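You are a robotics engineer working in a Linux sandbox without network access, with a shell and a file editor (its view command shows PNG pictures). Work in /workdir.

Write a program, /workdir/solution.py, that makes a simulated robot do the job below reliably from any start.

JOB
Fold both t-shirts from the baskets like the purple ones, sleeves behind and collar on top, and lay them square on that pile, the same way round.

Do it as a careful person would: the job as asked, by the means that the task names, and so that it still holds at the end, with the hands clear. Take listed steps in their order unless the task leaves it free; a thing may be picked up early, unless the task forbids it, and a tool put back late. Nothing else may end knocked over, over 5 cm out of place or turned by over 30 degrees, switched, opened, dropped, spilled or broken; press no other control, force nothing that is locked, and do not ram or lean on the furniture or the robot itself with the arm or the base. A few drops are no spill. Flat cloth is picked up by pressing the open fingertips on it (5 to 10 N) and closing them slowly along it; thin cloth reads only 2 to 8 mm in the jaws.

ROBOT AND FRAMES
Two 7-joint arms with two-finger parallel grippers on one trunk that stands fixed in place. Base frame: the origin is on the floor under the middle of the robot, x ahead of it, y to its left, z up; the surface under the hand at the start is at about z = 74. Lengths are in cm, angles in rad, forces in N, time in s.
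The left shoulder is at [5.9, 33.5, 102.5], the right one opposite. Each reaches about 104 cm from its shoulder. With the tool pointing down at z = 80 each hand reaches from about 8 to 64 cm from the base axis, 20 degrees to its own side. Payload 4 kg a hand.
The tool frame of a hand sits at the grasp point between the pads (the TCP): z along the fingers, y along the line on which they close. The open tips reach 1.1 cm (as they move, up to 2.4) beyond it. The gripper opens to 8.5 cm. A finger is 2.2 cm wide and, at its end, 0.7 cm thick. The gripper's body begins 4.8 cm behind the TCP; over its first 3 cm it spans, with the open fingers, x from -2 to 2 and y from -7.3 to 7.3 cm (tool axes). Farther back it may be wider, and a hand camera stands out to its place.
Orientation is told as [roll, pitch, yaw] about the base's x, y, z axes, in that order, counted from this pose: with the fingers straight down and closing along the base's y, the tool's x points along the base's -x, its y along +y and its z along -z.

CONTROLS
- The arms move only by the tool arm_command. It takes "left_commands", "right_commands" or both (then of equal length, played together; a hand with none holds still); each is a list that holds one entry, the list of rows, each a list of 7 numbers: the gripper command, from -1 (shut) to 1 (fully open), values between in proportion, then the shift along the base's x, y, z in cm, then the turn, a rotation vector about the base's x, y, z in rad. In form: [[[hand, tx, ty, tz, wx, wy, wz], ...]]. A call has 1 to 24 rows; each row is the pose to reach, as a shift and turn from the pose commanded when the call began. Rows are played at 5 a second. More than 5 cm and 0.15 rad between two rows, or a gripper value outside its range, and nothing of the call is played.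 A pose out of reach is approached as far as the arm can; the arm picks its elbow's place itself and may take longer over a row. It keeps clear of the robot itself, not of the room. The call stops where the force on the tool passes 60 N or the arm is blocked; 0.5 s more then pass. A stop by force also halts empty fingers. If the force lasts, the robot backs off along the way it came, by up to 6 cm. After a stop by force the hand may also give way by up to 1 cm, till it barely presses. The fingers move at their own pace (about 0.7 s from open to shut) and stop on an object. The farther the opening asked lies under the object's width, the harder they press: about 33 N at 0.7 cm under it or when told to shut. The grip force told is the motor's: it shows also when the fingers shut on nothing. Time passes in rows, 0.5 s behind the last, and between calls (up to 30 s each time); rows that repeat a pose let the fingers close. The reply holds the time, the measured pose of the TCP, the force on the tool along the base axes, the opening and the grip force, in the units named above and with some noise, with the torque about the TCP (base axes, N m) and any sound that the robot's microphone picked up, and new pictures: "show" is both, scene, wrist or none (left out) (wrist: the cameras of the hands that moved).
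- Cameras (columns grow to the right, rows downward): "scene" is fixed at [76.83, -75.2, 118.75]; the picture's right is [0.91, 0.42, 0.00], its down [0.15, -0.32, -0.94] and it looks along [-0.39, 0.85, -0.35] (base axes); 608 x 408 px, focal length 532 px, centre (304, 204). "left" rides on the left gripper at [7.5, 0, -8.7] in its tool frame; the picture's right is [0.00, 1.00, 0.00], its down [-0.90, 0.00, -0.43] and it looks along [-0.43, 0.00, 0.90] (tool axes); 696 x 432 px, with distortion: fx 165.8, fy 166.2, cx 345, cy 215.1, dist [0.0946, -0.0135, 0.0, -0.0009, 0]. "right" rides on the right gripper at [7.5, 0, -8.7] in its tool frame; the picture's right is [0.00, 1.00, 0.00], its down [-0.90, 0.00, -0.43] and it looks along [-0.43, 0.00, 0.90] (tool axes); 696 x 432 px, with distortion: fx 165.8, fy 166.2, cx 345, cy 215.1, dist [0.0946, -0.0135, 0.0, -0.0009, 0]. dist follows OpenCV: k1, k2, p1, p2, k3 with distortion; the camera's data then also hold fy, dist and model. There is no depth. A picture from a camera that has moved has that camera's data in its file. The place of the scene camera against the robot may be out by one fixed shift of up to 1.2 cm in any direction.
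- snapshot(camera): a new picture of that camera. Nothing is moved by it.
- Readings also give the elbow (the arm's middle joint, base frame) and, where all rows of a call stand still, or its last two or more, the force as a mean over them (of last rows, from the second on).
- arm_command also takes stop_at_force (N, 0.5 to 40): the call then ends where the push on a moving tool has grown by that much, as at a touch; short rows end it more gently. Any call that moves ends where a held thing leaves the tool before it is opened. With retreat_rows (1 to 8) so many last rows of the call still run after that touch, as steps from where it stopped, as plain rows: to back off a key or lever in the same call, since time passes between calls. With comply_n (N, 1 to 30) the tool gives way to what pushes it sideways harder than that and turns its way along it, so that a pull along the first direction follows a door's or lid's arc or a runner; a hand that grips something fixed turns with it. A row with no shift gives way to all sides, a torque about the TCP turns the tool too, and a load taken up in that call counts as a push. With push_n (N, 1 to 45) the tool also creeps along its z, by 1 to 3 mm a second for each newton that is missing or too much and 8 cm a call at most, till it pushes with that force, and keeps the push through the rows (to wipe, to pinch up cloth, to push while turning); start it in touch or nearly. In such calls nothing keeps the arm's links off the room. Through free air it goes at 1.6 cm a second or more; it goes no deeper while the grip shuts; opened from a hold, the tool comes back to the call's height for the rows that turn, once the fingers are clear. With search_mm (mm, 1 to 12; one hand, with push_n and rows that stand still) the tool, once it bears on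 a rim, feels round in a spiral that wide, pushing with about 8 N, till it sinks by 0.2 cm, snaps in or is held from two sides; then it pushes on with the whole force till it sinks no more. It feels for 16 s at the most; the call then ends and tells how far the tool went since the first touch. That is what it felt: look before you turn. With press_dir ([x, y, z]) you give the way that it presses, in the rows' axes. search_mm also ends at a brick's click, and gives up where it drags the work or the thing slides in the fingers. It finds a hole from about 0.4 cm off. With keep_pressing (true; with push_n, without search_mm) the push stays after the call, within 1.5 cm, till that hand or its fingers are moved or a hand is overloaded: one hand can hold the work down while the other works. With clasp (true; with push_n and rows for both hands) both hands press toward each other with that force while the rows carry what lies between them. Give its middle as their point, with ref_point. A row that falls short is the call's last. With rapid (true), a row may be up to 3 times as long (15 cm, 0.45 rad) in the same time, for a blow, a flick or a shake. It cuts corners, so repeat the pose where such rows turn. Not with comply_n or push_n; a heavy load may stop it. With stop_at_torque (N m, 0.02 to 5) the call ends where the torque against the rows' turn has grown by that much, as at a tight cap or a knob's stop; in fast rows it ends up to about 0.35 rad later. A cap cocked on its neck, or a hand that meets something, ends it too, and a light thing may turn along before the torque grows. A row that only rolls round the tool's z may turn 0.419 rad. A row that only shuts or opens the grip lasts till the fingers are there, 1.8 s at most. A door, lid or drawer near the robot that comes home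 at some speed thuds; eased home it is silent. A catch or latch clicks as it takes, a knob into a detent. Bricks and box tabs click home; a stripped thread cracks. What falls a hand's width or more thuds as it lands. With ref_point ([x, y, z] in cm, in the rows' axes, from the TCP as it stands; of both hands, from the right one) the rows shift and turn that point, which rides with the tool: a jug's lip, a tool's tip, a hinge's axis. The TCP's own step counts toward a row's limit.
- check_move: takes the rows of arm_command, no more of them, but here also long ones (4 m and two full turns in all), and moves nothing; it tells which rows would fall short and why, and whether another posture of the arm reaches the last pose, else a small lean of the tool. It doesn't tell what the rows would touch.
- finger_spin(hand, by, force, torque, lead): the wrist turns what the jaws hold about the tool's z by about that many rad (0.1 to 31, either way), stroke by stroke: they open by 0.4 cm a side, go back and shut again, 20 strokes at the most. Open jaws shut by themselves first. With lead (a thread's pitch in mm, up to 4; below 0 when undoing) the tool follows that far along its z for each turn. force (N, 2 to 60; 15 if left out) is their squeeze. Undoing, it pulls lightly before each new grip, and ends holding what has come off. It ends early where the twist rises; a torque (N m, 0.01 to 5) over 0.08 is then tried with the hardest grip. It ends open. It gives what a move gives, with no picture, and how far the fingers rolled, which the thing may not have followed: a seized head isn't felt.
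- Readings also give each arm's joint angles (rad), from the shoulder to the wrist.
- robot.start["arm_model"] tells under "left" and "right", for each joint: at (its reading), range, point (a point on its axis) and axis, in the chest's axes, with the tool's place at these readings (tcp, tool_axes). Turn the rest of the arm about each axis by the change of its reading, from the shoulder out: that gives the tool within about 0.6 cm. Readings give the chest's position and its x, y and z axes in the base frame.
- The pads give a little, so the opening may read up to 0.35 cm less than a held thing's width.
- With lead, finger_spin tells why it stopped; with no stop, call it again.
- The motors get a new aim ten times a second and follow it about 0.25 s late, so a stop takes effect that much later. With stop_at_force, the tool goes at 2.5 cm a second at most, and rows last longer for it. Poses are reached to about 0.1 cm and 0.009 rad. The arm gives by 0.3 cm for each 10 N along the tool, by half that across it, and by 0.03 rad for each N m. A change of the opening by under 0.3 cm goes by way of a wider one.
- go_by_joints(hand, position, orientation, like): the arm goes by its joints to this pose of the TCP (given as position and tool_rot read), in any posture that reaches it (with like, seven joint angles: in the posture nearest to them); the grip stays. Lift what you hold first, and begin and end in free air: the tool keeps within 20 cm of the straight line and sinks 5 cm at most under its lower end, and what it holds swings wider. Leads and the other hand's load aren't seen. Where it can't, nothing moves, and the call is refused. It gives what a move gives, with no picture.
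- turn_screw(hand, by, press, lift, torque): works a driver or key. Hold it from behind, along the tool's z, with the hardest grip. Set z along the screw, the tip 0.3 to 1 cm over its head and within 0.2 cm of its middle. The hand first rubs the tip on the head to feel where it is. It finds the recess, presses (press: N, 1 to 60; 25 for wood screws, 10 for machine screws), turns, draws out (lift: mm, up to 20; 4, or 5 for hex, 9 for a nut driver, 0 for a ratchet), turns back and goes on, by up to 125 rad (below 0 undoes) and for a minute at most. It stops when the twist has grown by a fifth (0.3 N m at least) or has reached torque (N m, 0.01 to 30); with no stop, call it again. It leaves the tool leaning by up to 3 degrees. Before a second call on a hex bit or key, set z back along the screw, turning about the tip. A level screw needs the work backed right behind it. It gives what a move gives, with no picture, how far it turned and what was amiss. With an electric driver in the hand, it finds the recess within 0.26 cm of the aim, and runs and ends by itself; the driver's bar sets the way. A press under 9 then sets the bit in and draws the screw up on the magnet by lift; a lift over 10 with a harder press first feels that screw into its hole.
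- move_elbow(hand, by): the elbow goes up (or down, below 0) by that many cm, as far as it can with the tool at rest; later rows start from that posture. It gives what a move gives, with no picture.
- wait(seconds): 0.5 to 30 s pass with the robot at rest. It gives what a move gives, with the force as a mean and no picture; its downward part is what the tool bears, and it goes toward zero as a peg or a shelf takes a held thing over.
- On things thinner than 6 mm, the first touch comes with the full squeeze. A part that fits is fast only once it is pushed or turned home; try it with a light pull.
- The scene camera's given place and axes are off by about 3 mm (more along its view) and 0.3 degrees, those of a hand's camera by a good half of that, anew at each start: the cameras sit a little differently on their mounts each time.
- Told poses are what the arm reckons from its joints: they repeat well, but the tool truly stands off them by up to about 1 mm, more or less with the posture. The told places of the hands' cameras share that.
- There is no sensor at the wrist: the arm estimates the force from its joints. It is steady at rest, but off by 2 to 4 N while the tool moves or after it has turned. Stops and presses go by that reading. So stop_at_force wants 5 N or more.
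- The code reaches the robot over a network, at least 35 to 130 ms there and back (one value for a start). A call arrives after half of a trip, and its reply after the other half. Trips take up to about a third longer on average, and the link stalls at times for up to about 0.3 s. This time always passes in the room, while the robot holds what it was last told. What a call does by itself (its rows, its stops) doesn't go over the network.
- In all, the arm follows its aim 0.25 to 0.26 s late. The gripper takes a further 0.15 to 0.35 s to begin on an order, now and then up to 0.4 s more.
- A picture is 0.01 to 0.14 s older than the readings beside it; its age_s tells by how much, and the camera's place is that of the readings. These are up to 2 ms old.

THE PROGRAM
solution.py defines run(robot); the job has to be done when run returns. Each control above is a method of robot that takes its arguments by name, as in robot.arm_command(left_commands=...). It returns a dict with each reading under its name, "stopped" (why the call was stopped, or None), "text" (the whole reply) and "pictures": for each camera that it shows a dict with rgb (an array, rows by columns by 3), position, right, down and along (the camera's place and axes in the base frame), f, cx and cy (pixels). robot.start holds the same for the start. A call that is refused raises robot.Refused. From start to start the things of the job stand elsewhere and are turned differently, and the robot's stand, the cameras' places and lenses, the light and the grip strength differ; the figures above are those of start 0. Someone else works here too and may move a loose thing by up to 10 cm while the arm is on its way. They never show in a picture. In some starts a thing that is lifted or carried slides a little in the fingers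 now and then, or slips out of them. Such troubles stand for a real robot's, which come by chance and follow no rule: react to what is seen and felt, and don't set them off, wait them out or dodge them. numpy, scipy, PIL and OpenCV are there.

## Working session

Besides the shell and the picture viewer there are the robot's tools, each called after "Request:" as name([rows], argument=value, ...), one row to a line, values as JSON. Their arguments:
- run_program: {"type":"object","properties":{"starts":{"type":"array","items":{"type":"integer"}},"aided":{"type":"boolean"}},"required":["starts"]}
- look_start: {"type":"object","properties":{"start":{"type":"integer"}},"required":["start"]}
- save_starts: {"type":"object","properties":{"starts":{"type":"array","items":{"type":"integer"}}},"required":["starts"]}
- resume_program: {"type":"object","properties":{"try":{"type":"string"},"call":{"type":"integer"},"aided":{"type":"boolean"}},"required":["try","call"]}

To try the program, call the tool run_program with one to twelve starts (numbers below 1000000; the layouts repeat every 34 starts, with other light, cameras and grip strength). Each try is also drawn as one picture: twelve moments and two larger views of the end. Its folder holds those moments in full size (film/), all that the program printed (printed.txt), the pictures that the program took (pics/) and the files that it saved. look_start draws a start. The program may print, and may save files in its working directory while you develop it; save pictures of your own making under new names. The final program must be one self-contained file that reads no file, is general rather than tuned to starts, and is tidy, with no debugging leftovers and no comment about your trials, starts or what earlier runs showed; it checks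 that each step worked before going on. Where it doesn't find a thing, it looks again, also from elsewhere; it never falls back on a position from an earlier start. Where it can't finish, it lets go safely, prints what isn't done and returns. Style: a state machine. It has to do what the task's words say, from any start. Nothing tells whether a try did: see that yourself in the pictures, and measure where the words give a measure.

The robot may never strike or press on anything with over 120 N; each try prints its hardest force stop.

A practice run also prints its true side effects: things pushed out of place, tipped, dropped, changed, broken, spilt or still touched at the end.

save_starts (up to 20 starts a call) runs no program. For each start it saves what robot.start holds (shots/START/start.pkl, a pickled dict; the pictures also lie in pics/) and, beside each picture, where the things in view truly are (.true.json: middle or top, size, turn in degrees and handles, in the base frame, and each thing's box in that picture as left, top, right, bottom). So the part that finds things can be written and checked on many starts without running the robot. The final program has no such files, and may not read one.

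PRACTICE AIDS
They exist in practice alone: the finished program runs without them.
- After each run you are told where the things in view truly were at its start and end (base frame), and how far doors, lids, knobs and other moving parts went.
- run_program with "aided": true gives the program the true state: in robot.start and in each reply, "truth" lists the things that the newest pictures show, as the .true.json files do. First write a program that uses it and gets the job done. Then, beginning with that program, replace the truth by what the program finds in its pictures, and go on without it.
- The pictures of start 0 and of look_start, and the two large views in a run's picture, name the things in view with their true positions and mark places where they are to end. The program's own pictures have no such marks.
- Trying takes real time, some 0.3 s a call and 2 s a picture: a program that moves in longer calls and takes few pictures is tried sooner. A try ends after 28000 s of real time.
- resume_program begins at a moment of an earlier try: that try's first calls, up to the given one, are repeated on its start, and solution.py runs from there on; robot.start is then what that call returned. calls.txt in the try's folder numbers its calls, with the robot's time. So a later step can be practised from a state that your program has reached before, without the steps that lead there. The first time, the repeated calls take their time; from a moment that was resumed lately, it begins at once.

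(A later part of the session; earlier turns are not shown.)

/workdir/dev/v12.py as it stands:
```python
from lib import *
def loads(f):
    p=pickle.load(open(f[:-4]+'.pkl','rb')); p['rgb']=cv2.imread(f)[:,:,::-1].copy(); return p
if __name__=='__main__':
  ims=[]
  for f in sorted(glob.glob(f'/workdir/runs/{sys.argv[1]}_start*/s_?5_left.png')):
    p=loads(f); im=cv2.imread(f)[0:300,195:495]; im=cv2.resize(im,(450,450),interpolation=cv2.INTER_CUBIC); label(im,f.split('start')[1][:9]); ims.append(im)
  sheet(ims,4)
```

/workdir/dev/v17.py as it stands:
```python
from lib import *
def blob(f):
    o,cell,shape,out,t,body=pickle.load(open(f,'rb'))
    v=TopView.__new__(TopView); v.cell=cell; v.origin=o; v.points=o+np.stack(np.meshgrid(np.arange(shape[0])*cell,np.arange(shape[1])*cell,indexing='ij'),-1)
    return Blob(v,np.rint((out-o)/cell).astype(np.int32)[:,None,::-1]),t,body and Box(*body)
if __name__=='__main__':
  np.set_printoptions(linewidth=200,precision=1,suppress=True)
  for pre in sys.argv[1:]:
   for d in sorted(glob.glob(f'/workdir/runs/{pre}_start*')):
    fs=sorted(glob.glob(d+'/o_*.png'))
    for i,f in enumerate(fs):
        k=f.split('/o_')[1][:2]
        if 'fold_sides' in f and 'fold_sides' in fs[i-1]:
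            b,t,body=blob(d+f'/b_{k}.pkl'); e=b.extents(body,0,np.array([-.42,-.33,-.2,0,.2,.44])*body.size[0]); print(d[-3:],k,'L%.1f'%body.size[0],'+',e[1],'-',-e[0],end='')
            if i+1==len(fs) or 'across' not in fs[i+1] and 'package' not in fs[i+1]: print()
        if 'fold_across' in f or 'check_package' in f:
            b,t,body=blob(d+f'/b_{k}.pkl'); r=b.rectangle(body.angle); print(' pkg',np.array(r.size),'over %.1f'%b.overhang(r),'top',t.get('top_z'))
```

```bash
cd /workdir; cat src/p1_vision.py; cat dev/mk.sh dev/e9.py dev/x2.py dev/hook.py
```

```text
# ---------------------------------------------------------------- pictures

GRIPPER_IN_PICTURE = np.array([(20, 432), (145, 295), (195, 282), (228, 268), (262, 226), (298, 226),
                               (298, 270), (276, 312), (414, 312), (392, 270), (392, 226), (428, 226),
                               (462, 268), (495, 282), (545, 295), (670, 432)])


def project(picture, points):
    """Where points of space show in a hand camera's picture; far outside it if they do not."""
    rays = points - np.asarray(picture["position"])
    depth = np.maximum(rays @ np.asarray(picture["along"]), 1e-3)
    x, y = rays @ np.asarray(picture["right"]) / depth, rays @ np.asarray(picture["down"]) / depth
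    k1, k2, p1, p2, k3 = picture["dist"]
    r2 = x * x + y * y
    gain = 1 + k1 * r2 + k2 * r2 ** 2 + k3 * r2 ** 3
    u = picture["f"] * (x * gain + 2 * p1 * x * y + p2 * (r2 + 2 * x * x)) + picture["cx"]
    v = picture["fy"] * (y * gain + 2 * p2 * x * y + p1 * (r2 + 2 * y * y)) + picture["cy"]
    return [np.where(r2 < 4.5, pixel, -99).astype(np.float32) for pixel in (u, v)]


def brightness(rgb):
    return np.maximum(rgb.max(-1), 25.0)


def warmth(rgb):
    return (rgb[..., 0] - rgb[..., 2]) / brightness(rgb)


def hue(rgb):
    """From 0 for red to 1 for yellow."""
    return (rgb[..., 1] - rgb[..., 2]) / np.maximum(rgb[..., 0] - rgb[..., 2], 5.0)


def is_purple(rgb):
    red, green, blue = np.moveaxis(rgb, -1, 0) / brightness(rgb)
    return (red - green > 0.03) & (blue - green > 0.12)


def is_table(rgb):
    red, green, blue = np.moveaxis(rgb, -1, 0) / brightness(rgb)
    glaring = (rgb.min(-1) > 205) & (green - red > -0.015) & (red - blue < 0.12)
    return (green - red > 0.01) & (blue - red > 0.02) | glaring


class TopView:
    """Hand camera pictures redrawn as from straight above, true to scale at one height."""

    def __init__(self, pictures, z, centre, span, cell=0.25):
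        self.cell, self.origin, self.z = cell, centre - np.divide(span, 2), z
        steps = [np.arange(0, extent, cell) for extent in np.broadcast_to(span, 2)]
        self.points = self.origin + np.stack(np.meshgrid(*steps, indexing="ij"), -1)
        self.eyes = np.array([picture["position"] for picture in pictures])
        layers, seen = [], []
        for picture in pictures:
            u, v = project(picture, np.dstack([self.points, np.full(self.points.shape[:2], z)]))
            clear = cv2.fillPoly(np.ones(picture["rgb"].shape[:2], np.uint8), [GRIPPER_IN_PICTURE], 0)
            smooth = cv2.GaussianBlur(np.asarray(picture["rgb"], np.float32), (0, 0), 0.7)
            layers.append(cv2.remap(smooth, u, v, cv2.INTER_LINEAR, borderMode=cv2.BORDER_REPLICATE))
            seen.append(cv2.remap(clear, u, v, cv2.INTER_NEAREST) > 0)
        self.rgb, self.seen = np.array(layers), np.array(seen)

    def at(self, image, points):
        cells = np.rint((points - self.origin) / self.cell).astype(int)
        return image[np.clip(cells[..., 0], 0, image.shape[0] - 1), np.clip(cells[..., 1], 0, image.shape[1] - 1)]

    def agreed(self, masks):
        """The cells that are marked in every picture that sees them."""
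        return (masks | ~self.seen).all(0) & self.seen.any(0)

    def covered_by(self, box, margin):
        """For each picture, the cells that a box stands on or hides."""
        shadows = []
        for eye in self.eyes:
            at_top = eye[:2] + (self.points - eye[:2]) * (eye[2] - box.top) / (eye[2] - self.z)
            shadows.append(np.minimum(box.distance(self.points), box.distance(at_top)) < margin)
        return np.array(shadows)

    def disc(self, diameter):
        return cv2.getStructuringElement(cv2.MORPH_ELLIPSE, (int(diameter / self.cell) | 1,) * 2)

    def blobs(self, mask, least_area):
        """The connected parts of a mask with their holes filled, largest first."""
        mask = cv2.morphologyEx(mask.astype(np.uint8), cv2.MORPH_OPEN, self.disc(0.8))
        contours = cv2.findContours(mask, cv2.RETR_EXTERNAL, cv2.CHAIN_APPROX_NONE)[0]
        large = [contour for contour in contours if cv2.contourArea(contour) * self.cell ** 2 > least_area]
        return [Blob(self, contour) for contour in sorted(large, key=cv2.contourArea, reverse=True)]


class Blob:
    """A patch of a top view."""

    def __init__(self, view, contour):
        self.view = view
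        self.mask = cv2.drawContours(np.zeros(view.points.shape[:2], np.uint8), [contour], 0, 1, -1) > 0
        self.outline = view.origin + contour[:, 0, ::-1] * view.cell
        self.points = view.points[self.mask]
        self.centre, self.area = self.points.mean(0), len(self.points) * view.cell ** 2

    def tips(self):
        """The corners and lobes of the outline."""
        disc = self.view.disc(7).astype(np.float32)
        share = self.view.at(cv2.filter2D(self.mask.astype(np.float32), -1, disc / disc.sum()), self.outline)
        tips = []
        for index in np.argsort(share)[:np.count_nonzero(share < 0.43)]:
            if all(length(self.outline[index] - tip) > 4.5 for tip in tips):
                tips.append(self.outline[index])
        return np.array(tips or [self.outline[share.argmin()]])

    def outward(self, tip):
        return unit(tip - self.points[length(self.points - tip) < 6].mean(0))

    def inner(self, margin):
        return cv2.erode(self.mask.astype(np.uint8), self.view.disc(margin)) > 0

    def inner_points(self, margin):
        return self.view.points[self.inner(margin)]

    def extents(self, frame, axis, stations):
        """For stations along one axis of a frame: where the patch begins and ends along the other."""
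        local = frame.local(self.points)
        slabs = np.abs(local[:, axis] - np.reshape(stations, (-1, 1))) < 0.5
        ends = [pick(np.where(slabs, local[:, 1 - axis], void), 1) for pick, void in ((np.min, np.inf), (np.max, -np.inf))]
        return np.where(slabs.any(1), ends, 0.0)

    def centred(self, frame, stations):
        """The frame set on the patch's middle line, as it runs at these stations along it."""
        slope, offset = np.polyfit(stations, self.extents(frame, 0, stations).mean(0), 1)
        return replace(frame, centre=frame.point(0, offset), angle=frame.angle + np.degrees(np.arctan(slope)))

    def rectangle(self, angle):
        """The rectangle that the patch fills, turned about as given."""
        box, spread = Box(self.centre, angle), np.linspace(-0.36, 0.36, 13)
        for _ in range(2):
            extent = np.ptp(box.local(self.points), axis=0)
            box = self.centred(box, spread * extent[0])
            bounds = np.array([np.median(self.extents(box, axis, spread * extent[axis]), 1) for axis in (1, 0)])
            box = replace(box, centre=box.point(*bounds.mean(1)), size=tuple(np.ptp(bounds, axis=1)))
        return box

    def overhang(self, box):
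        return box.distance(self.outline).max()

    def span(self, frame):
        """Where the patch begins and ends along a frame's first axis."""
        along = frame.local(self.outline)[:, 0]
        return along.min(), along.max()

    def colours(self):
        return self.view.rgb[self.view.seen & self.mask]

    def shows_print(self):
        beads = self.view.seen & self.inner(2.5) & (warmth(self.view.rgb) < -0.1)
        return beads.any(0).sum() * self.view.cell ** 2 > 3.0


def best_placement(score, centre, angle, reach, swing):
    """Searches, coarse to fine, for the place and angle near the given ones with the highest score."""
    best = vec(*centre, angle)
    for spans, steps in (((reach, reach, swing), (0.7, 0.7, 3.0)), ((0.8, 0.8, 3.0), (0.2, 0.2, 0.5))):
        options = best + combinations(*(np.arange(-span, span + step / 2, step) for span, step in zip(spans, steps)))
        scores = np.concatenate([score(part[:, None, :2], part[:, None, 2])
                                 for part in np.array_split(options, len(options) // 4000 + 1)])
        best = options[scores.argmax()]
    return best[:2], best[2], scores.max()


def rectangle_edge(size, count=12):
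    """Points along the straight parts of a rectangle's sides, and the outward direction at each."""
    normals = np.repeat(towards(vec(0, 90, 180, 270)), count, 0)
    slide = np.tile(np.linspace(-0.8, 0.8, count), 4)[:, None] * rotated(normals, 90.0)
    return (normals + slide) * np.divide(size, 2), normals


# ---------------------------------------------------------------- finding the things on the table

def whole_table(pictures, z):
    return TopView(pictures, z, vec(65, 15), (120, 200), 0.5)


def find_table_edge(pictures, axis, side, low, high):
    """Where the table top ends toward one side of an axis, sought between two corners."""
    view = whole_table(pictures, TABLE)
    seen, table, warm = view.seen, is_table(view.rgb), warmth(view.rgb)
    edge = ((view.points > low) & (view.points < high)).all(-1)
    for cells in (1, 3):
        inner, outer = (lambda image, way=way: np.roll(image, way * side * cells, 1 + axis) for way in (1, -1))
        edge = edge & inner(seen & table) & outer(seen) & (outer(warm) - inner(warm) > 0.1)
    votes = edge.any(0).sum(1 - axis)
    if votes.max() * view.cell < 10:
        return None
    return view.origin[axis] + view.cell * np.median(np.flatnonzero(votes > 0.8 * votes.max()))


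def find_heaps(pictures, least_warmth=0.45):
    """The rough places of the shirts in their baskets, from left to right."""
    view = whole_table(pictures, BASKET_TOP)
    strong = ((warmth(view.rgb) > least_warmth) & view.seen).any(0)
    strong = cv2.morphologyEx(strong.astype(np.uint8), cv2.MORPH_OPEN, view.disc(2))
    strong = cv2.morphologyEx(strong, cv2.MORPH_CLOSE, view.disc(3))
    return sorted((blob.centre for blob in view.blobs(strong, 90)[:2]), key=lambda centre: -centre[1])


def find_baskets(pictures):
    """The two baskets from left to right, each sought around its shirt."""
    for least_warmth in (0.45, 0.38, 0.31, 0.24):
        baskets = [find_basket(pictures, heap, 8) for heap in find_heaps(pictures, least_warmth)]
        if len(baskets) == 2 and all(baskets) and baskets[0].centre[1] - baskets[1].centre[1] > 24:
            return baskets
    return None


def find_basket(pictures, near, reach):
    """The basket around a place, found by its rim."""
    view = TopView(pictures, BASKET_TOP, near, 2 * reach + 42)
    edge, normals = rectangle_edge(np.subtract(BASKET_SIZE, 0.4))
    layers = np.log(view.rgb + 20)
    weights = view.seen * (length(view.eyes - vec(*near, BASKET_TOP)) ** -3.0)[:, None, None]
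    weights /= weights.sum(0) + 1e-12
    directions = np.arange(0, 180, 15)
    contrast = np.zeros(view.points.shape[:2] + (len(directions),), np.float32)
    for index, direction in enumerate(directions):
        for layer, weight in zip(layers, weights):
            ahead, behind = (view.at(layer, view.points + way * 0.6 * towards(direction)) for way in (1, -1))
            contrast[..., index] += weight * np.minimum(length(layer - ahead) + length(layer - behind), 0.7)

    def score(centre, angle):
        cells = np.rint((centre + rotated(edge, angle) - view.origin) / view.cell).astype(int)
        across = np.rint((heading(normals) + angle) / 15).astype(int)
        at_rim = lambda turn: contrast[cells[..., 0], cells[..., 1], (across + turn) % len(directions)]
        return (at_rim(0) - at_rim(len(directions) // 2)).mean(-1)

    centre, angle, fit = best_placement(score, near, 0.0, reach, 90)
    return Box(centre, wrap(angle, 180), BASKET_SIZE, BASKET_TOP) if fit > 0.17 else None


def find_purple(pictures):
    """The rough place of the purple pile."""
    view = whole_table(pictures, PILE_TOP)
    deep = view.rgb[..., 2] - view.rgb[..., 1] > 0.24 * brightness(view.rgb)
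    blobs = view.blobs((is_purple(view.rgb) & deep & view.seen).any(0), 120)
    return blobs[0].centre if blobs else None


def find_pile(pictures, guess, reach, swing):
    """The pile near a guess, by its purple foot on the sides that face a camera and by its top on the others."""
    views = foot, top = [TopView(pictures, z, guess.centre, 2 * reach + 36) for z in (TABLE + 1.0, guess.top - 1.0)]
    soft = lambda masks: [cv2.GaussianBlur(mask.astype(np.float32), (0, 0), 2.6) for mask in masks]
    solid = [soft(view.seen * (is_purple(view.rgb) + 0.4 * (warmth(view.rgb) > 0.36))) for view in views]
    table = [soft(is_table(view.rgb) & view.seen) for view in views]
    edge, normals = rectangle_edge(np.subtract(PILE_SIZE, (0.8, 0.7)))
    edge = edge * (1 + edge[:, :1] * vec(0, 0.003))

    def score(centre, angle):
        points, outward, fits = centre + rotated(edge, angle), rotated(normals, angle), []
        for index, eye in enumerate(foot.eyes):
            low, high = (view.at(solid[level][index], points - 0.7 * outward)
                         * view.at(table[level][index], points + 0.7 * outward) for level, view in enumerate(views))
            fits.append(np.where(((eye[:2] - points) * outward).sum(-1) > 0, low, high).mean(-1))
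        return np.mean(fits, 0)

    centre, angle, fit = best_placement(score, guess.centre, guess.angle, reach, swing)
    return replace(guess, centre=centre, angle=angle) if fit > 0.11 else None


# ---------------------------------------------------------------- reading a shirt

def find_shirt(view, table, baskets):
    """The largest piece of warm-coloured cloth on the table, told from the baskets by their own colour."""
    warm = warmth(view.rgb)
    level = np.where(view.rgb.min(-1) > 165, 0.08, 0.15)
    glaring = (view.rgb.min(-1) > 165) & (warm > -0.1)
    for basket in baskets:
        inside = view.seen & (basket.distance(view.points) < -1)
        for layer, cover in enumerate(view.covered_by(basket, 1.5)):
            own = np.percentile(warm[layer][inside[layer]], 25) if inside[layer].sum() > 800 else 0.3
            level[layer][cover], glaring[layer][cover] = max(own + 0.21, 0.15), False
    cloth = view.agreed((warm > level) | glaring) & (view.seen & (warm > level)).any(0) & (table.distance(view.points) < 0)
    blobs = view.blobs(cv2.morphologyEx(cloth.astype(np.uint8), cv2.MORPH_CLOSE, view.disc(1.0)), 120)
    return next((blob for blob in blobs if np.percentile(warmth(blob.colours()), 90) > 0.4), None)


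def find_hem(shirt, front):
    """The hem, if it lies open: a box on its middle, as wide as it is, that points away from the collar."""
    best, least = None, 1.15
    down = np.arange(3, 16, 3)
    for left, right in permutations(shirt.tips(), 2):
        width = length(left - right)
        hem = Box((left + right) / 2, wrap(heading(left - right) - 90), (0.0, width))
        begin, end = shirt.span(hem)
        if not 25.5 < width < 35 or end > 2.5 or begin > -22 or hem.centre[0] < front + 1.5:
            continue
        flank = width / 2 + (SHIRT_WIDTH - width) / 2 * down / down[-1]
        model = [hem.point(0, across) for across in np.linspace(-0.5, 0.5, 12) * width]
        model += [hem.point(-depth, side * across) for depth, across in zip(down, flank) for side in (-1, 1)]
        misfit = length(np.array(model)[:, None] - shirt.outline).min(1).mean() + 0.08 * abs(width - 30.5)
        if misfit < least:
            best, least = hem, misfit
    return best


def flat_body(shirt, hem, least_sleeve):
    """The rectangle of the shirt's body, from collar to hem, if it lies flat with its sleeves that far out."""
    stations = np.arange(-21.0, -2.0, 2.0)
    frame = shirt.centred(hem, stations)
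    collar, bottom = shirt.extents(frame, 1, np.arange(-8.0, 8.1, 2.0))
    collar, bottom = collar.min(), np.median(bottom)
    sides = np.abs(shirt.extents(frame, 0, stations))
    shoulders = shirt.extents(frame, 0, [collar + 12]) * vec(-1, 1)[:, None]
    neck = np.abs(shirt.extents(frame, 0, [collar + 1.5])).max()
    if not -5.5 < bottom - collar - SHIRT_LENGTH < 2.2 or np.abs(sides - SHIRT_WIDTH / 2).max() > 1.8:
        return None
    if shoulders.min() < least_sleeve or neck > 11:
        return None
    return replace(frame, centre=frame.point((collar + bottom) / 2, 0), size=(bottom - collar, 2 * np.median(sides)))
#!/bin/bash
cd /workdir/dev; cat ../src/p?_*.py hook.py lay.py "$@" > /workdir/solution.py

DEV={'shirts':2,'limit':2700,'lays':9,'troubles':6}
def fake_blob(P):
    v=TopView.__new__(TopView); c=np.mean(P,0); v.cell=0.25; v.origin=c-40; v.z=74
    v.points=v.origin+np.stack(np.meshgrid(np.arange(0,80,.25),np.arange(0,80,.25),indexing='ij'),-1)
    v.rgb=np.full((1,320,320,3),(200,170,50),np.float32); v.seen=np.ones((1,320,320),bool)
    m=cv2.fillPoly(np.zeros((320,320),np.uint8),[np.rint((np.array(P)-v.origin)/.25).astype(np.int32)[:,::-1]],1)
    return v.blobs(m,50)[0]
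def install_mock(job,S):
    L=LAYOUT[START%34]; G=globals()
    G['find_heaps']=lambda p,*a:[vec(*L['cb'][:2]),vec(*L['gb'][:2])]; Blob.shows_print=lambda b:S['cur']=='check_stack'; G['find_purple']=lambda p:vec(*L['pile'])
    G['find_pile']=lambda p,g,a,b:g; G['find_table_edge']=lambda p,ax,*a:(L['x0'],L['pile'][1]+19.5)[ax]
    def fb(p,near,re):
        for b in job.baskets.values():
            if length(b.centre-near)<1: return b
        return [Box(vec(*L[k][:2]),L[k][2]+90,BASKET_SIZE,BASKET_TOP) for k in ('cb','gb') if length(near-L[k][:2])<1][0]
    G['find_basket']=fb
    def shirt_in(*a,**k):
        st=S['cur']; last=S['last']; o=vec(job.near,job.middle)
        if st=='next_shirt':
            side=job.waiting[0]; S['n']=0
            return fake_blob(job.baskets[side].centre+rotated(np.array([(15,0),(9,4),(4,10),(-6,10),(-12,2),(-8,-8),(3,-10),(9,-4)]),135. if side=='left' else -45.))
        if st=='inspect' and last=='lay_by_one_end': return fake_blob(job.ends[0][0]+rotated(np.array([(2,0),(-8,4),(-35,9),(-42,12),(-44,7),(-38,1),(-47,-9),(-25,-10),(-6,-2)]),142.))
        if st=='inspect' and last=='lay_by_two_ends': return fake_blob(o+np.array([(3,22),(10,20),(11,16),(37,15),(37,-15),(11,-16),(10,-20),(3,-22)]))
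        if st=='inspect': return fake_blob(o+np.array([(0,5),(5,15),(10,23),(15,20),(15,15.7),(42,15.7),(42,-15.7),(15,-15.7),(15,-20),(9,-21),(5,-15),(0,-5)]))
        if st=='fold_sides':
            S['n']+=1
            if S['n']==1: return fake_blob(o+np.array([(0,6),(2,9.3),(43,9.3),(43,-15.7),(15,-15.7),(15,-21),(8,-22),(3,-15),(0,-6)]))
            return fake_blob(o+np.array([(0,9.3),(43,9.3),(43,-9.3),(0,-9.3)]))
        if st=='check_package': return fake_blob(o+np.array([(0,9.3),(21.7,9.3),(21.7,-9.3),(0,-9.3)]))
        return fake_blob(job.pile.corners()[[0,1,3,2]])
    job.shirt_in=shirt_in
def draw(view,blob,name,marks=()):
    im=np.zeros(view.rgb.shape[1:],np.float32)
    for k in range(len(view.rgb))[::-1]: im[view.seen[k]]=view.rgb[k][view.seen[k]]
    im=np.ascontiguousarray(im.clip(0,255).astype(np.uint8)[::-1,::-1,::-1]); H,W=im.shape[:2]
    px=lambda p:np.rint(vec(W-1,H-1)-((np.asarray(p)[...,:2]-view.origin)/view.cell)[...,::-1]).astype(np.int32)
    cv2.polylines(im,[px(blob.outline)],True,(255,0,255),1)
    for p,c in marks: cv2.circle(im,tuple(int(x) for x in px(p)),3,c,-1)
    c=px(blob.centre); R=120 if blob.area>560 else 72
    cv2.imwrite(name,cv2.getRectSubPix(im,(2*R,2*R),(float(c[0]),float(c[1]))))
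def run(robot):
    r=Spy(robot); job=Job(r); a=job.arms; S={'cur':None,'last':None,'k':0}
    if MOCK: install_mock(job,S)
    inner=job.shirt_in
    def T(): return r.truth.get({'left':'yellow t-shirt','right':'orange t-shirt'}[job.waiting[0]],{}) if job.waiting else {}
    def shirt_in(*x,**k):
        b=inner(*x,**k); t=T(); S['k']+=1
        if b is not None and not MOCK:
            marks=[(c,col) for c,col in zip(t.get('own_corners',[]),[(255,0,0),(255,255,0),(0,0,255),(0,120,0)])]+([(t['neck'],(0,0,0))] if 'neck' in t else [])
            draw(b.view,b,f"o_{S['k']:02d}_{S['cur'] if S['cur']!='inspect' else S['last']}.png",marks)
            bx=b.rectangle(0.); pickle.dump((b.view.origin,b.view.cell,b.view.points.shape,b.outline,t,job.body and (job.body.centre,job.body.angle,job.body.size)),open(f"b_{S['k']:02d}.pkl",'wb'))
            log(f"   seen {S['k']} c{b.centre.round(1)} area {b.area:.0f} rect {np.round(bx.size,1)} a{bx.angle:.1f} c{bx.centre.round(1)} over {b.overhang(bx):.1f} print {b.shows_print()} | top {t.get('top_z')} open {t.get('lies_open')} neck {t.get('neck')}")
        return b
    job.shirt_in=shirt_in
    plan=a.plan
    def plan2(ch,route):
        out=plan(ch,route); log('   grips',{h:q.round(0).astype(int).tolist() for h,q in out[0].items()},'end',{h:q.round(0).astype(int).tolist() for h,q in out[1][-1][-1].items()}); return out
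    a.plan=plan2
    rp=job.read_pile
    def rp2(*x):
        e=job.pile; ok=rp(*x)
        if not MOCK: log('   pile',r.n,ok,'top',round(e.top,1),'exp',e.centre.round(1),round(e.angle,1),'est',job.pile.centre.round(1),round(job.pile.angle,1),'true',[(t['centre'][:2],t['yaw']+90) for n,t in sorted(r.truth.items()) if 'pile' in n])
        return ok
    job.read_pile=rp2
    if 'setup' in globals(): setup(job,r,S)
    state,troubles=job.survey,0
    while state:
        S['last'],S['cur']=(S['cur'] if S['cur']!='inspect' else S['last']),state.__name__; r.log(S['cur'])
        if S['cur']=='next_shirt' and 2-len(job.waiting)>=DEV['shirts'] and job.waiting: break
        if time.time()-T0>DEV.get('limit',1e9) or job.lays>DEV.get('lays',99): log('LIMIT'); break
        try: state=state()
        except (Trouble,robot.Refused) as e:
            log('TROUBLE',S['cur'],repr(e)[:200],[a.at[h].round(0).astype(int).tolist() for h in HANDS]); troubles+=1
            state=job.recover if troubles<DEV.get('troubles',25) else None
        except Exception: log(traceback.format_exc()[-1200:]); break
    r.log('end')

DEV.update(shirts=2,limit=5200,lays=16,troubles=9)
def snap(r,name,cams=('scene',)):
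    if MOCK: return
    for c in cams:
        p=r.r.snapshot(camera=c); r.keep(p); r.n+=1; r.rec.append((r.n,'snapshot',{'camera':c},{x:y for x,y in p.items() if x!='pictures'})); p=p['pictures'][c]
        cv2.imwrite(f's_{name}_{c}.png',np.asarray(p['rgb'])[:,:,::-1]); pickle.dump({k:v for k,v in p.items() if k!='rgb'},open(f's_{name}_{c}.pkl','wb'))
def setup(job,r,S):
    a=job.arms; S['st']=0; cs=job.check_stack
    def check_stack():
        p=job.pile; S['st']+=1; name=('orange','yellow')[len(job.waiting)==2]+' t-shirt'; out=cs()
        log('   TRUTH',[{k:v for k,v in t.items() if k not in('box',)} for n,t in r.truth.items() if 'pile' in n or n==name],'PILE',(p.centre.round(1).tolist(),round(float(p.angle),1),p.top))
        snap(r,f"{S['st']}4",('scene',))
        return out
    job.check_stack=check_stack

import os, time, traceback, pickle
START=int(os.getcwd().split('start')[-1].split('_')[0]) if 'start' in os.getcwd() else -1
MOCK='mock' in os.getcwd()
T0=time.time()
def log(*a):
    with open('log.txt','a') as f: f.write(' '.join(map(str,a))+'\n')
class Spy:
    def __init__(s,r):
        s.r=r; s.start=r.start; s.Refused=r.Refused; s.truth={}; s.n=0; s.last=r.start; s.keep(r.start); s.rec=[]
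    def keep(s,rep):
        if 'left_position' in rep: s.last=rep
        for t in rep.get('truth',[]) or []:
            nm=t['name']
            if 'purple' in nm: nm='pile%d'%(t['centre'][2]>76)
            s.truth[nm]=t
        return rep
    def __getattr__(s,k):
        f=getattr(s.r,k)
        def g(*a,**kw):
            s.n+=1; rep=s.keep(f(*a,**kw))
            s.rec.append((s.n,k,kw,{x:y for x,y in rep.items() if x!='pictures'}))
            if rep.get('stopped') or 'short' in rep.get('text',''): log('   !!',s.n,k,rep.get('stopped'),[l[:250] for l in rep['text'].split('\n') if 'short' in l])
            return rep
        return g
    def log(s,tag):
        r=s.last; o=f"[{tag}] #{s.n} t={r.get('time')} real={time.time()-T0:.0f}"
        for h in HANDS: o+=f" | {np.round(r[h+'_position'],1).tolist()} F{r[h+'_ft_force']} w{r[h+'_gripper_width']}"
        log(o)
        pickle.dump(s.rec,open('rec.pkl','wb'))
```

```bash
cd /workdir; cat dev/v21.py | head -60; python dev/v21.py 017 | cut -c1-260; ls view
```

```text
from v17 import *
from v12 import loads
np.set_printoptions(linewidth=200,precision=1,suppress=True); ims=[]
for d in sorted(glob.glob(f'/workdir/runs/{sys.argv[1]}_start*')):
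    lines=open(d+'/log.txt').read().split('\n'); n=0
    for i,l in enumerate(lines):
        if l.startswith('   TRUTH'):
            n+=1; T=eval(l[9:l.index(' PILE')]); c,a,top=eval(l[l.index(' PILE')+6:]); sh=[t for t in T if 'purple' not in t['name']][0]; P=sorted([t for t in T if 'purple' in t['name']],key=lambda t:-t['centre'][2])
            B=Box(np.array(P[0]['centre'][:2]),P[0]['yaw']+90,PILE_SIZE); co=B.local(np.array(sh['corners'])); co=co[np.argsort(heading(co))]
            o=''
            if lines[i-1].startswith('   seen'):
                k=int(lines[i-1].split()[1]); b=blob(d+'/b_%02d.pkl'%k)[0]; r=b.rectangle(B.angle); L=B.local(b.outline); o='seen x %.1f %.1f y %.1f %.1f over %.1f a %.0f'%(L[:,0].min(),L[:,0].max(),L[:,1].min(),L[:,1].max(),b.overhang(r),r.angle-B.angle)
                im=cv2.resize(cv2.imread(glob.glob(d+'/o_%02d*'%k)[0]),(230,230),interpolation=cv2.INTER_CUBIC); label(im,d[-3:]+sh['name'][:2]); 
                f=sorted(glob.glob(d+'/s_*4_scene.png'))[n-1]; p=loads(f); rr=vec(*B.centre,79)-p['position']; z=rr@p['along']; u=p['cx']+p['f']*(rr@p['right'])/z; v=p['cy']+p['f']*(rr@p['down'])/z; R=int(p['f']*18/z)
                ims.append(np.hstack([im,cv2.resize(cv2.getRectSubPix(cv2.imread(f),(2*R,2*R),(float(u),float(v))),(230,230),interpolation=cv2.INTER_CUBIC)]))
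            print(d[-3:],sh['name'][:2],'est-top',B.local(np.array(c)),'%.0f'%(a-B.angle),'bot',B.local(np.array(P[-1]['centre'])),'c',co.ravel(),'hem',B.local(np.array(sh['own_corners'][:2])).ravel(),'neck',B.local(np.array(sh['neck'])),sh['neck'][2],'top',sh['top_z'],o)
sheet(ims,4)
476 ye est-top [0.  0.2] -0 bot [1.2 0.5] c [ -9.9  -8.8   9.8 -10.5  10.5   8.6 -10.3   8.9] hem [ 7.3  6.3  9.6 -8.1] neck [11.  -2.3] 78.3 top 81.8 seen x -10.9 11.7 y -10.7 11.6 over 1.2 a -2
478 ye est-top [-0.3  0.2] -0 bot [1.3 0.7] c [ -9.9  -8.6  10.2 -10.    9.9   9.5 -10.7   8.4] hem [ 7.7  4.8  7.2 -5.8] neck [11.   0.8] 78.3 top 82.6 seen x -11.5 11.7 y -10.1 10.2 over 0.9 a -0
480 ye est-top [0.3 0.5] -1 bot [1.1 0.4] c [-9.1 -8.1 11.5 -9.6 11.2  8.6 -9.4  9.4] hem [ 9.2  6.2 10.8 -6. ] neck [11.8 -0.7] 78.0 top 81.4 seen x -10.3 12.7 y -9.9 10.9 over 1.5 a -2
480 or est-top [0.2 0.6] -2 bot [1.1 0.4] c [-10.8  -7.2  10.5  -9.5  11.   11.1  -9.8  10.3] hem [ 6.5 10.1  4.  -7.8] neck [11.4  0.2] 78.5 top 84.1 seen x -11.4 10.6 y -9.5 12.5 over 0.7 a -0
483 ye est-top [-1.1  0.4] -1 bot [0.9 0.6] c [-11.6  -8.6   5.9 -11.9   9.9  10.7 -10.7   9.8] hem [  7.6   7.6   6.2 -11. ] neck [11.3 -0.2] 78.3 top 81.7 seen x -12.5 12.2 y -11.7 11.1 over 1.5 a 1
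485 ye est-top [0.3 0.6] -0 bot [1.2 0.5] c [-9.9 -8.4  9.7 -9.4 11.2  9.9 -9.8  8.6] hem [ 8.9  9.6  8.2 -6.4] neck [11.8 -1. ] 77.9 top 81.9 seen x -10.8 12.2 y -9.8 11.9 over 1.0 a 1
485 or est-top [0.3 0.9] -2 bot [1.2 0.5] c [-10.1  -8.3  12.7  -9.   11.8   9.9 -11.4  10. ] hem [  3.   10.6   6.2 -10.5] neck [12.3  0.4] 77.6 top 84.2 seen x -11.9 11.2 y -10.1 11.9 over 1.0 a 0
488 ye est-top [-0.1  0.1] -1 bot [1.  0.3] c [-10.4  -8.6  11.2  -9.8  11.    9.  -11.1   8.9] hem [ 6.8  5.5  8.1 -6.1] neck [12.  -0.9] 77.5 top 81.5 seen x -11.4 11.8 y -10.6 10.0 over 1.3 a -2
488 or est-top [0.1 0.4] -1 bot [1.3 0.3] c [-10.6  -8.5  10.6  -9.2  11.4   9.6 -10.5   9.5] hem [ 5.5  6.3  5.6 -9.2] neck [11.5 -0.3] 78.5 top 84.5 seen x -11.1 10.4 y -10.9 10.5 over 0.8 a -2
492 ye est-top [-0.3  0.2] 0 bot [1.2 0.3] c [-10.6  -8.6  10.4  -9.   10.2  10.  -10.7   8.5] hem [ 7.2  4.5  7.6 -8.8] neck [11.2 -1. ] 78.3 top 82.0 seen x -11.6 11.8 y -10.4 10.3 over 0.7 a -1
501 ye est-top [-0.2  0.4] -2 bot [1.1 0.4] c [ -9.8  -8.2   9.5 -11.3  10.8  10.3  -9.2   9.6] hem [ 9.6  6.3  9.2 -6.4] neck [11.1 -0.7] 78.3 top 81.8 seen x -11.4 11.8 y -11.4 10.9 over 0.9 a -4
506 ye est-top [0.3 0.3] -1 bot [ 1.  -0.1] c [-9.9 -7.8 11.6 -8.6 11.9  8.7 -9.6  8.3] hem [ 8.6  3.2  9.5 -9.1] neck [12.   0.1] 77.2 top 81.9 seen x -10.3 12.7 y -10.8 10.2 over 1.1 a -3
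508 ye est-top [-0.3  0. ] 0 bot [1.2 0.2] c [-11.2  -8.3  10.  -10.6  10.1   9.8 -10.4   8.8] hem [ 7.5  9.8  6.2 -7. ] neck [11. -2.] 78.3 top 81.9 seen x -11.8 11.6 y -10.7 11.4 over 0.9 a -1
a.jpg
b.jpg
m0.jpg
m12.jpg
m18.jpg
m24.jpg
m30.jpg
m6.jpg
```

```bash
cd /workdir; ls runs | tail -30; ls runs/017_start480; grep -n "^\[" runs/017_start480/log.txt | cut -c1-60; grep TRUTH runs/017_start480/log.txt
```

```text
015_start420
015_start426
015_start431
015_start435
015_start438
015_start439
016_start442
016_start444
016_start446
016_start449
016_start450
016_start451
016_start454
016_start460
016_start465
016_start469
016_start472
016_start473
017_start476
017_start478
017_start480
017_start483
017_start484
017_start485
017_start488
017_start492
017_start494
017_start501
017_start506
017_start508
b_01.pkl
b_02.pkl
b_03.pkl
b_04.pkl
b_05.pkl
b_06.pkl
b_07.pkl
b_08.pkl
b_09.pkl
b_10.pkl
b_11.pkl
b_12.pkl
b_13.pkl
b_14.pkl
b_15.pkl
b_16.pkl
b_17.pkl
b_18.pkl
calls.txt
film
film.png
log.txt
o_01_next_shirt.png
o_02_lay_by_one_end.png
o_03_lay_by_two_ends.png
o_04_lay_by_two_ends.png
o_05_lay_by_two_ends.png
o_06_lay_by_hem.png
o_07_fold_sides.png
o_08_fold_sides.png
o_09_check_package.png
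o_10_check_stack.png
o_11_next_shirt.png
o_12_lay_by_one_end.png
o_13_lay_by_two_ends.png
o_14_lay_by_hem.png
o_15_fold_sides.png
o_16_fold_sides.png
o_17_check_package.png
o_18_check_stack.png
pics
printed.txt
rec.pkl
s_14_scene.pkl
s_14_scene.png
s_34_scene.pkl
s_34_scene.png
solution.py
1:[survey] #0 t=0.0 real=0 | [54.8, 39.4, 101.6] F[0.0, 0.0,
2:[make_room] #4 t=6.3 real=23 | [46.7, 27.4, 112.3] F[-1.1,
3:[next_shirt] #13 t=20.5 real=123 | [44.0, 40.4, 108.4] F[0
5:[lay_by_one_end] #15 t=23.0 real=131 | [39.1, 24.6, 107.0]
7:[inspect] #25 t=51.7 real=852 | [34.1, 8.9, 85.9] F[-1.5, 
9:[lay_by_two_ends] #28 t=54.9 real=866 | [43.0, 7.0, 111.3]
11:[inspect] #36 t=78.2 real=1459 | [34.8, 15.7, 89.8] F[0.5
13:[lay_by_two_ends] #39 t=81.2 real=1469 | [42.9, 7.0, 111.
15:[inspect] #47 t=104.3 real=1878 | [34.7, 15.0, 90.0] F[0.
17:[lay_by_two_ends] #50 t=107.7 real=1891 | [42.9, 6.9, 111
19:[inspect] #58 t=127.1 real=2106 | [35.0, 16.5, 89.9] F[1.
21:[lay_by_hem] #61 t=131.3 real=2113 | [42.9, 6.9, 111.2] F
23:[inspect] #68 t=150.3 real=2275 | [72.3, 10.5, 85.3] F[1.
25:[fold_sides] #71 t=154.0 real=2283 | [43.0, 7.0, 111.3] F
30:[fold_across] #91 t=195.1 real=2559 | [43.1, 7.0, 111.2] 
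32:[check_package] #97 t=211.0 real=2684 | [39.5, 3.0, 87.6]
34:[fetch_pile] #100 t=213.0 real=2692 | [35.9, 6.8, 103.2] 
36:[stack] #104 t=220.3 real=2703 | [43.4, 40.0, 106.3] F[-1
38:[check_stack] #111 t=244.5 real=2920 | [56.9, 40.6, 89.1]
41:[next_shirt] #117 t=263.7 real=2941 | [63.6, 42.6, 107.5]
43:[lay_by_one_end] #120 t=271.2 real=2950 | [44.0, 40.5, 10
45:[inspect] #130 t=296.1 real=3151 | [44.0, 40.4, 108.5] F[
47:[lay_by_two_ends] #133 t=301.6 real=3160 | [43.0, 7.0, 11
49:[inspect] #141 t=322.1 real=3330 | [35.2, 16.5, 89.9] F[0
51:[lay_by_hem] #144 t=326.2 real=3339 | [42.9, 6.9, 111.2] 
53:[inspect] #151 t=344.2 real=3459 | [72.6, 10.6, 85.4] F[-
55:[fold_sides] #154 t=347.3 real=3465 | [42.9, 6.9, 111.3] 
60:[fold_across] #172 t=386.5 real=3699 | [43.0, 7.0, 111.2]
62:[check_package] #178 t=405.6 real=3854 | [41.2, 6.2, 87.1
64:[fetch_pile] #182 t=413.4 real=3871 | [36.9, 8.6, 103.3] 
66:[stack] #185 t=416.8 real=3877 | [43.4, 40.1, 106.4] F[-0
72:[recover] #194 t=445.8 real=4343 | [58.9, 40.6, 84.6] F[-
73:[check_stack] #195 t=447.7 real=4375 | [58.9, 40.5, 92.2]
76:[recover] #196 t=451.6 real=4388 | [60.4, 41.2, 98.6] F[-
79:[recover] #197 t=453.4 real=4391 | [60.4, 41.2, 99.2] F[-
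82:[recover] #198 t=454.9 real=4394 | [60.4, 41.2, 101.6] F[
83:[check_stack] #199 t=456.7 real=4397 | [60.4, 41.2, 109.2
86:[next_shirt] #205 t=475.2 real=4439 | [63.5, 42.7, 110.4]
87:[tidy_up] #205 t=475.2 real=4439 | [63.5, 42.7, 110.4] F[
88:[end] #216 t=498.7 real=4497 | [44.0, 40.5, 108.4] F[0.1,
   TRUTH [{'name': 'yellow t-shirt', 'centre': [69.9, 34.7, 79.5], 'corners': [[59.8, 43.7, 79.9], [60.4, 26.2, 79.6], [81.1, 25.1, 79.1], [80.4, 43.3, 79.0]], 'top_z': 81.4, 'own_corners': [[78.5, 40.9, 78.8], [80.3, 28.7, 78.6], [70.4, 30.5, 79.1], [73.6, 38.0, 79.6]], 'lies_open': 0.29, 'neck': [81.2, 34.0, 78.0]}, {'name': 'folded purple t-shirt', 'centre': [69.4, 34.5, 77.1], 'size': [18.9, 22.9, 2.1], 'yaw': -89.0, 'tilt': 0, 'foot_top_z': [76.1, 78.2]}, {'name': 'folded purple t-shirt', 'centre': [70.5, 34.9, 75.0], 'size': [18.9, 22.9, 2.1], 'yaw': -92.0, 'tilt': 0, 'foot_top_z': [73.8, 76.2]}] PILE ([69.7, 35.0], 0.0, 78.2)
   TRUTH [{'name': 'orange t-shirt', 'centre': [68.9, 35.9, 81.6], 'corners': [[59.4, 44.6, 81.7], [58.7, 27.1, 83.8], [80.1, 25.2, 80.3], [80.2, 45.8, 79.8]], 'top_z': 84.1, 'own_corners': [[75.7, 44.7, 80.1], [73.5, 26.8, 81.9], [71.7, 29.7, 80.9], [70.8, 42.5, 82.1]], 'lies_open': 0.33, 'neck': [80.8, 34.9, 78.5]}, {'name': 'folded purple t-shirt', 'centre': [69.4, 34.5, 77.1], 'size': [18.9, 22.9, 2.1], 'yaw': -89.0, 'tilt': 0, 'foot_top_z': [76.1, 78.2]}, {'name': 'folded purple t-shirt', 'centre': [70.5, 34.9, 75.0], 'size': [18.9, 22.9, 2.1], 'yaw': -92.0, 'tilt': 0, 'foot_top_z': [73.8, 76.2]}] PILE ([69.6, 35.1], -1.5, 81.2)
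```

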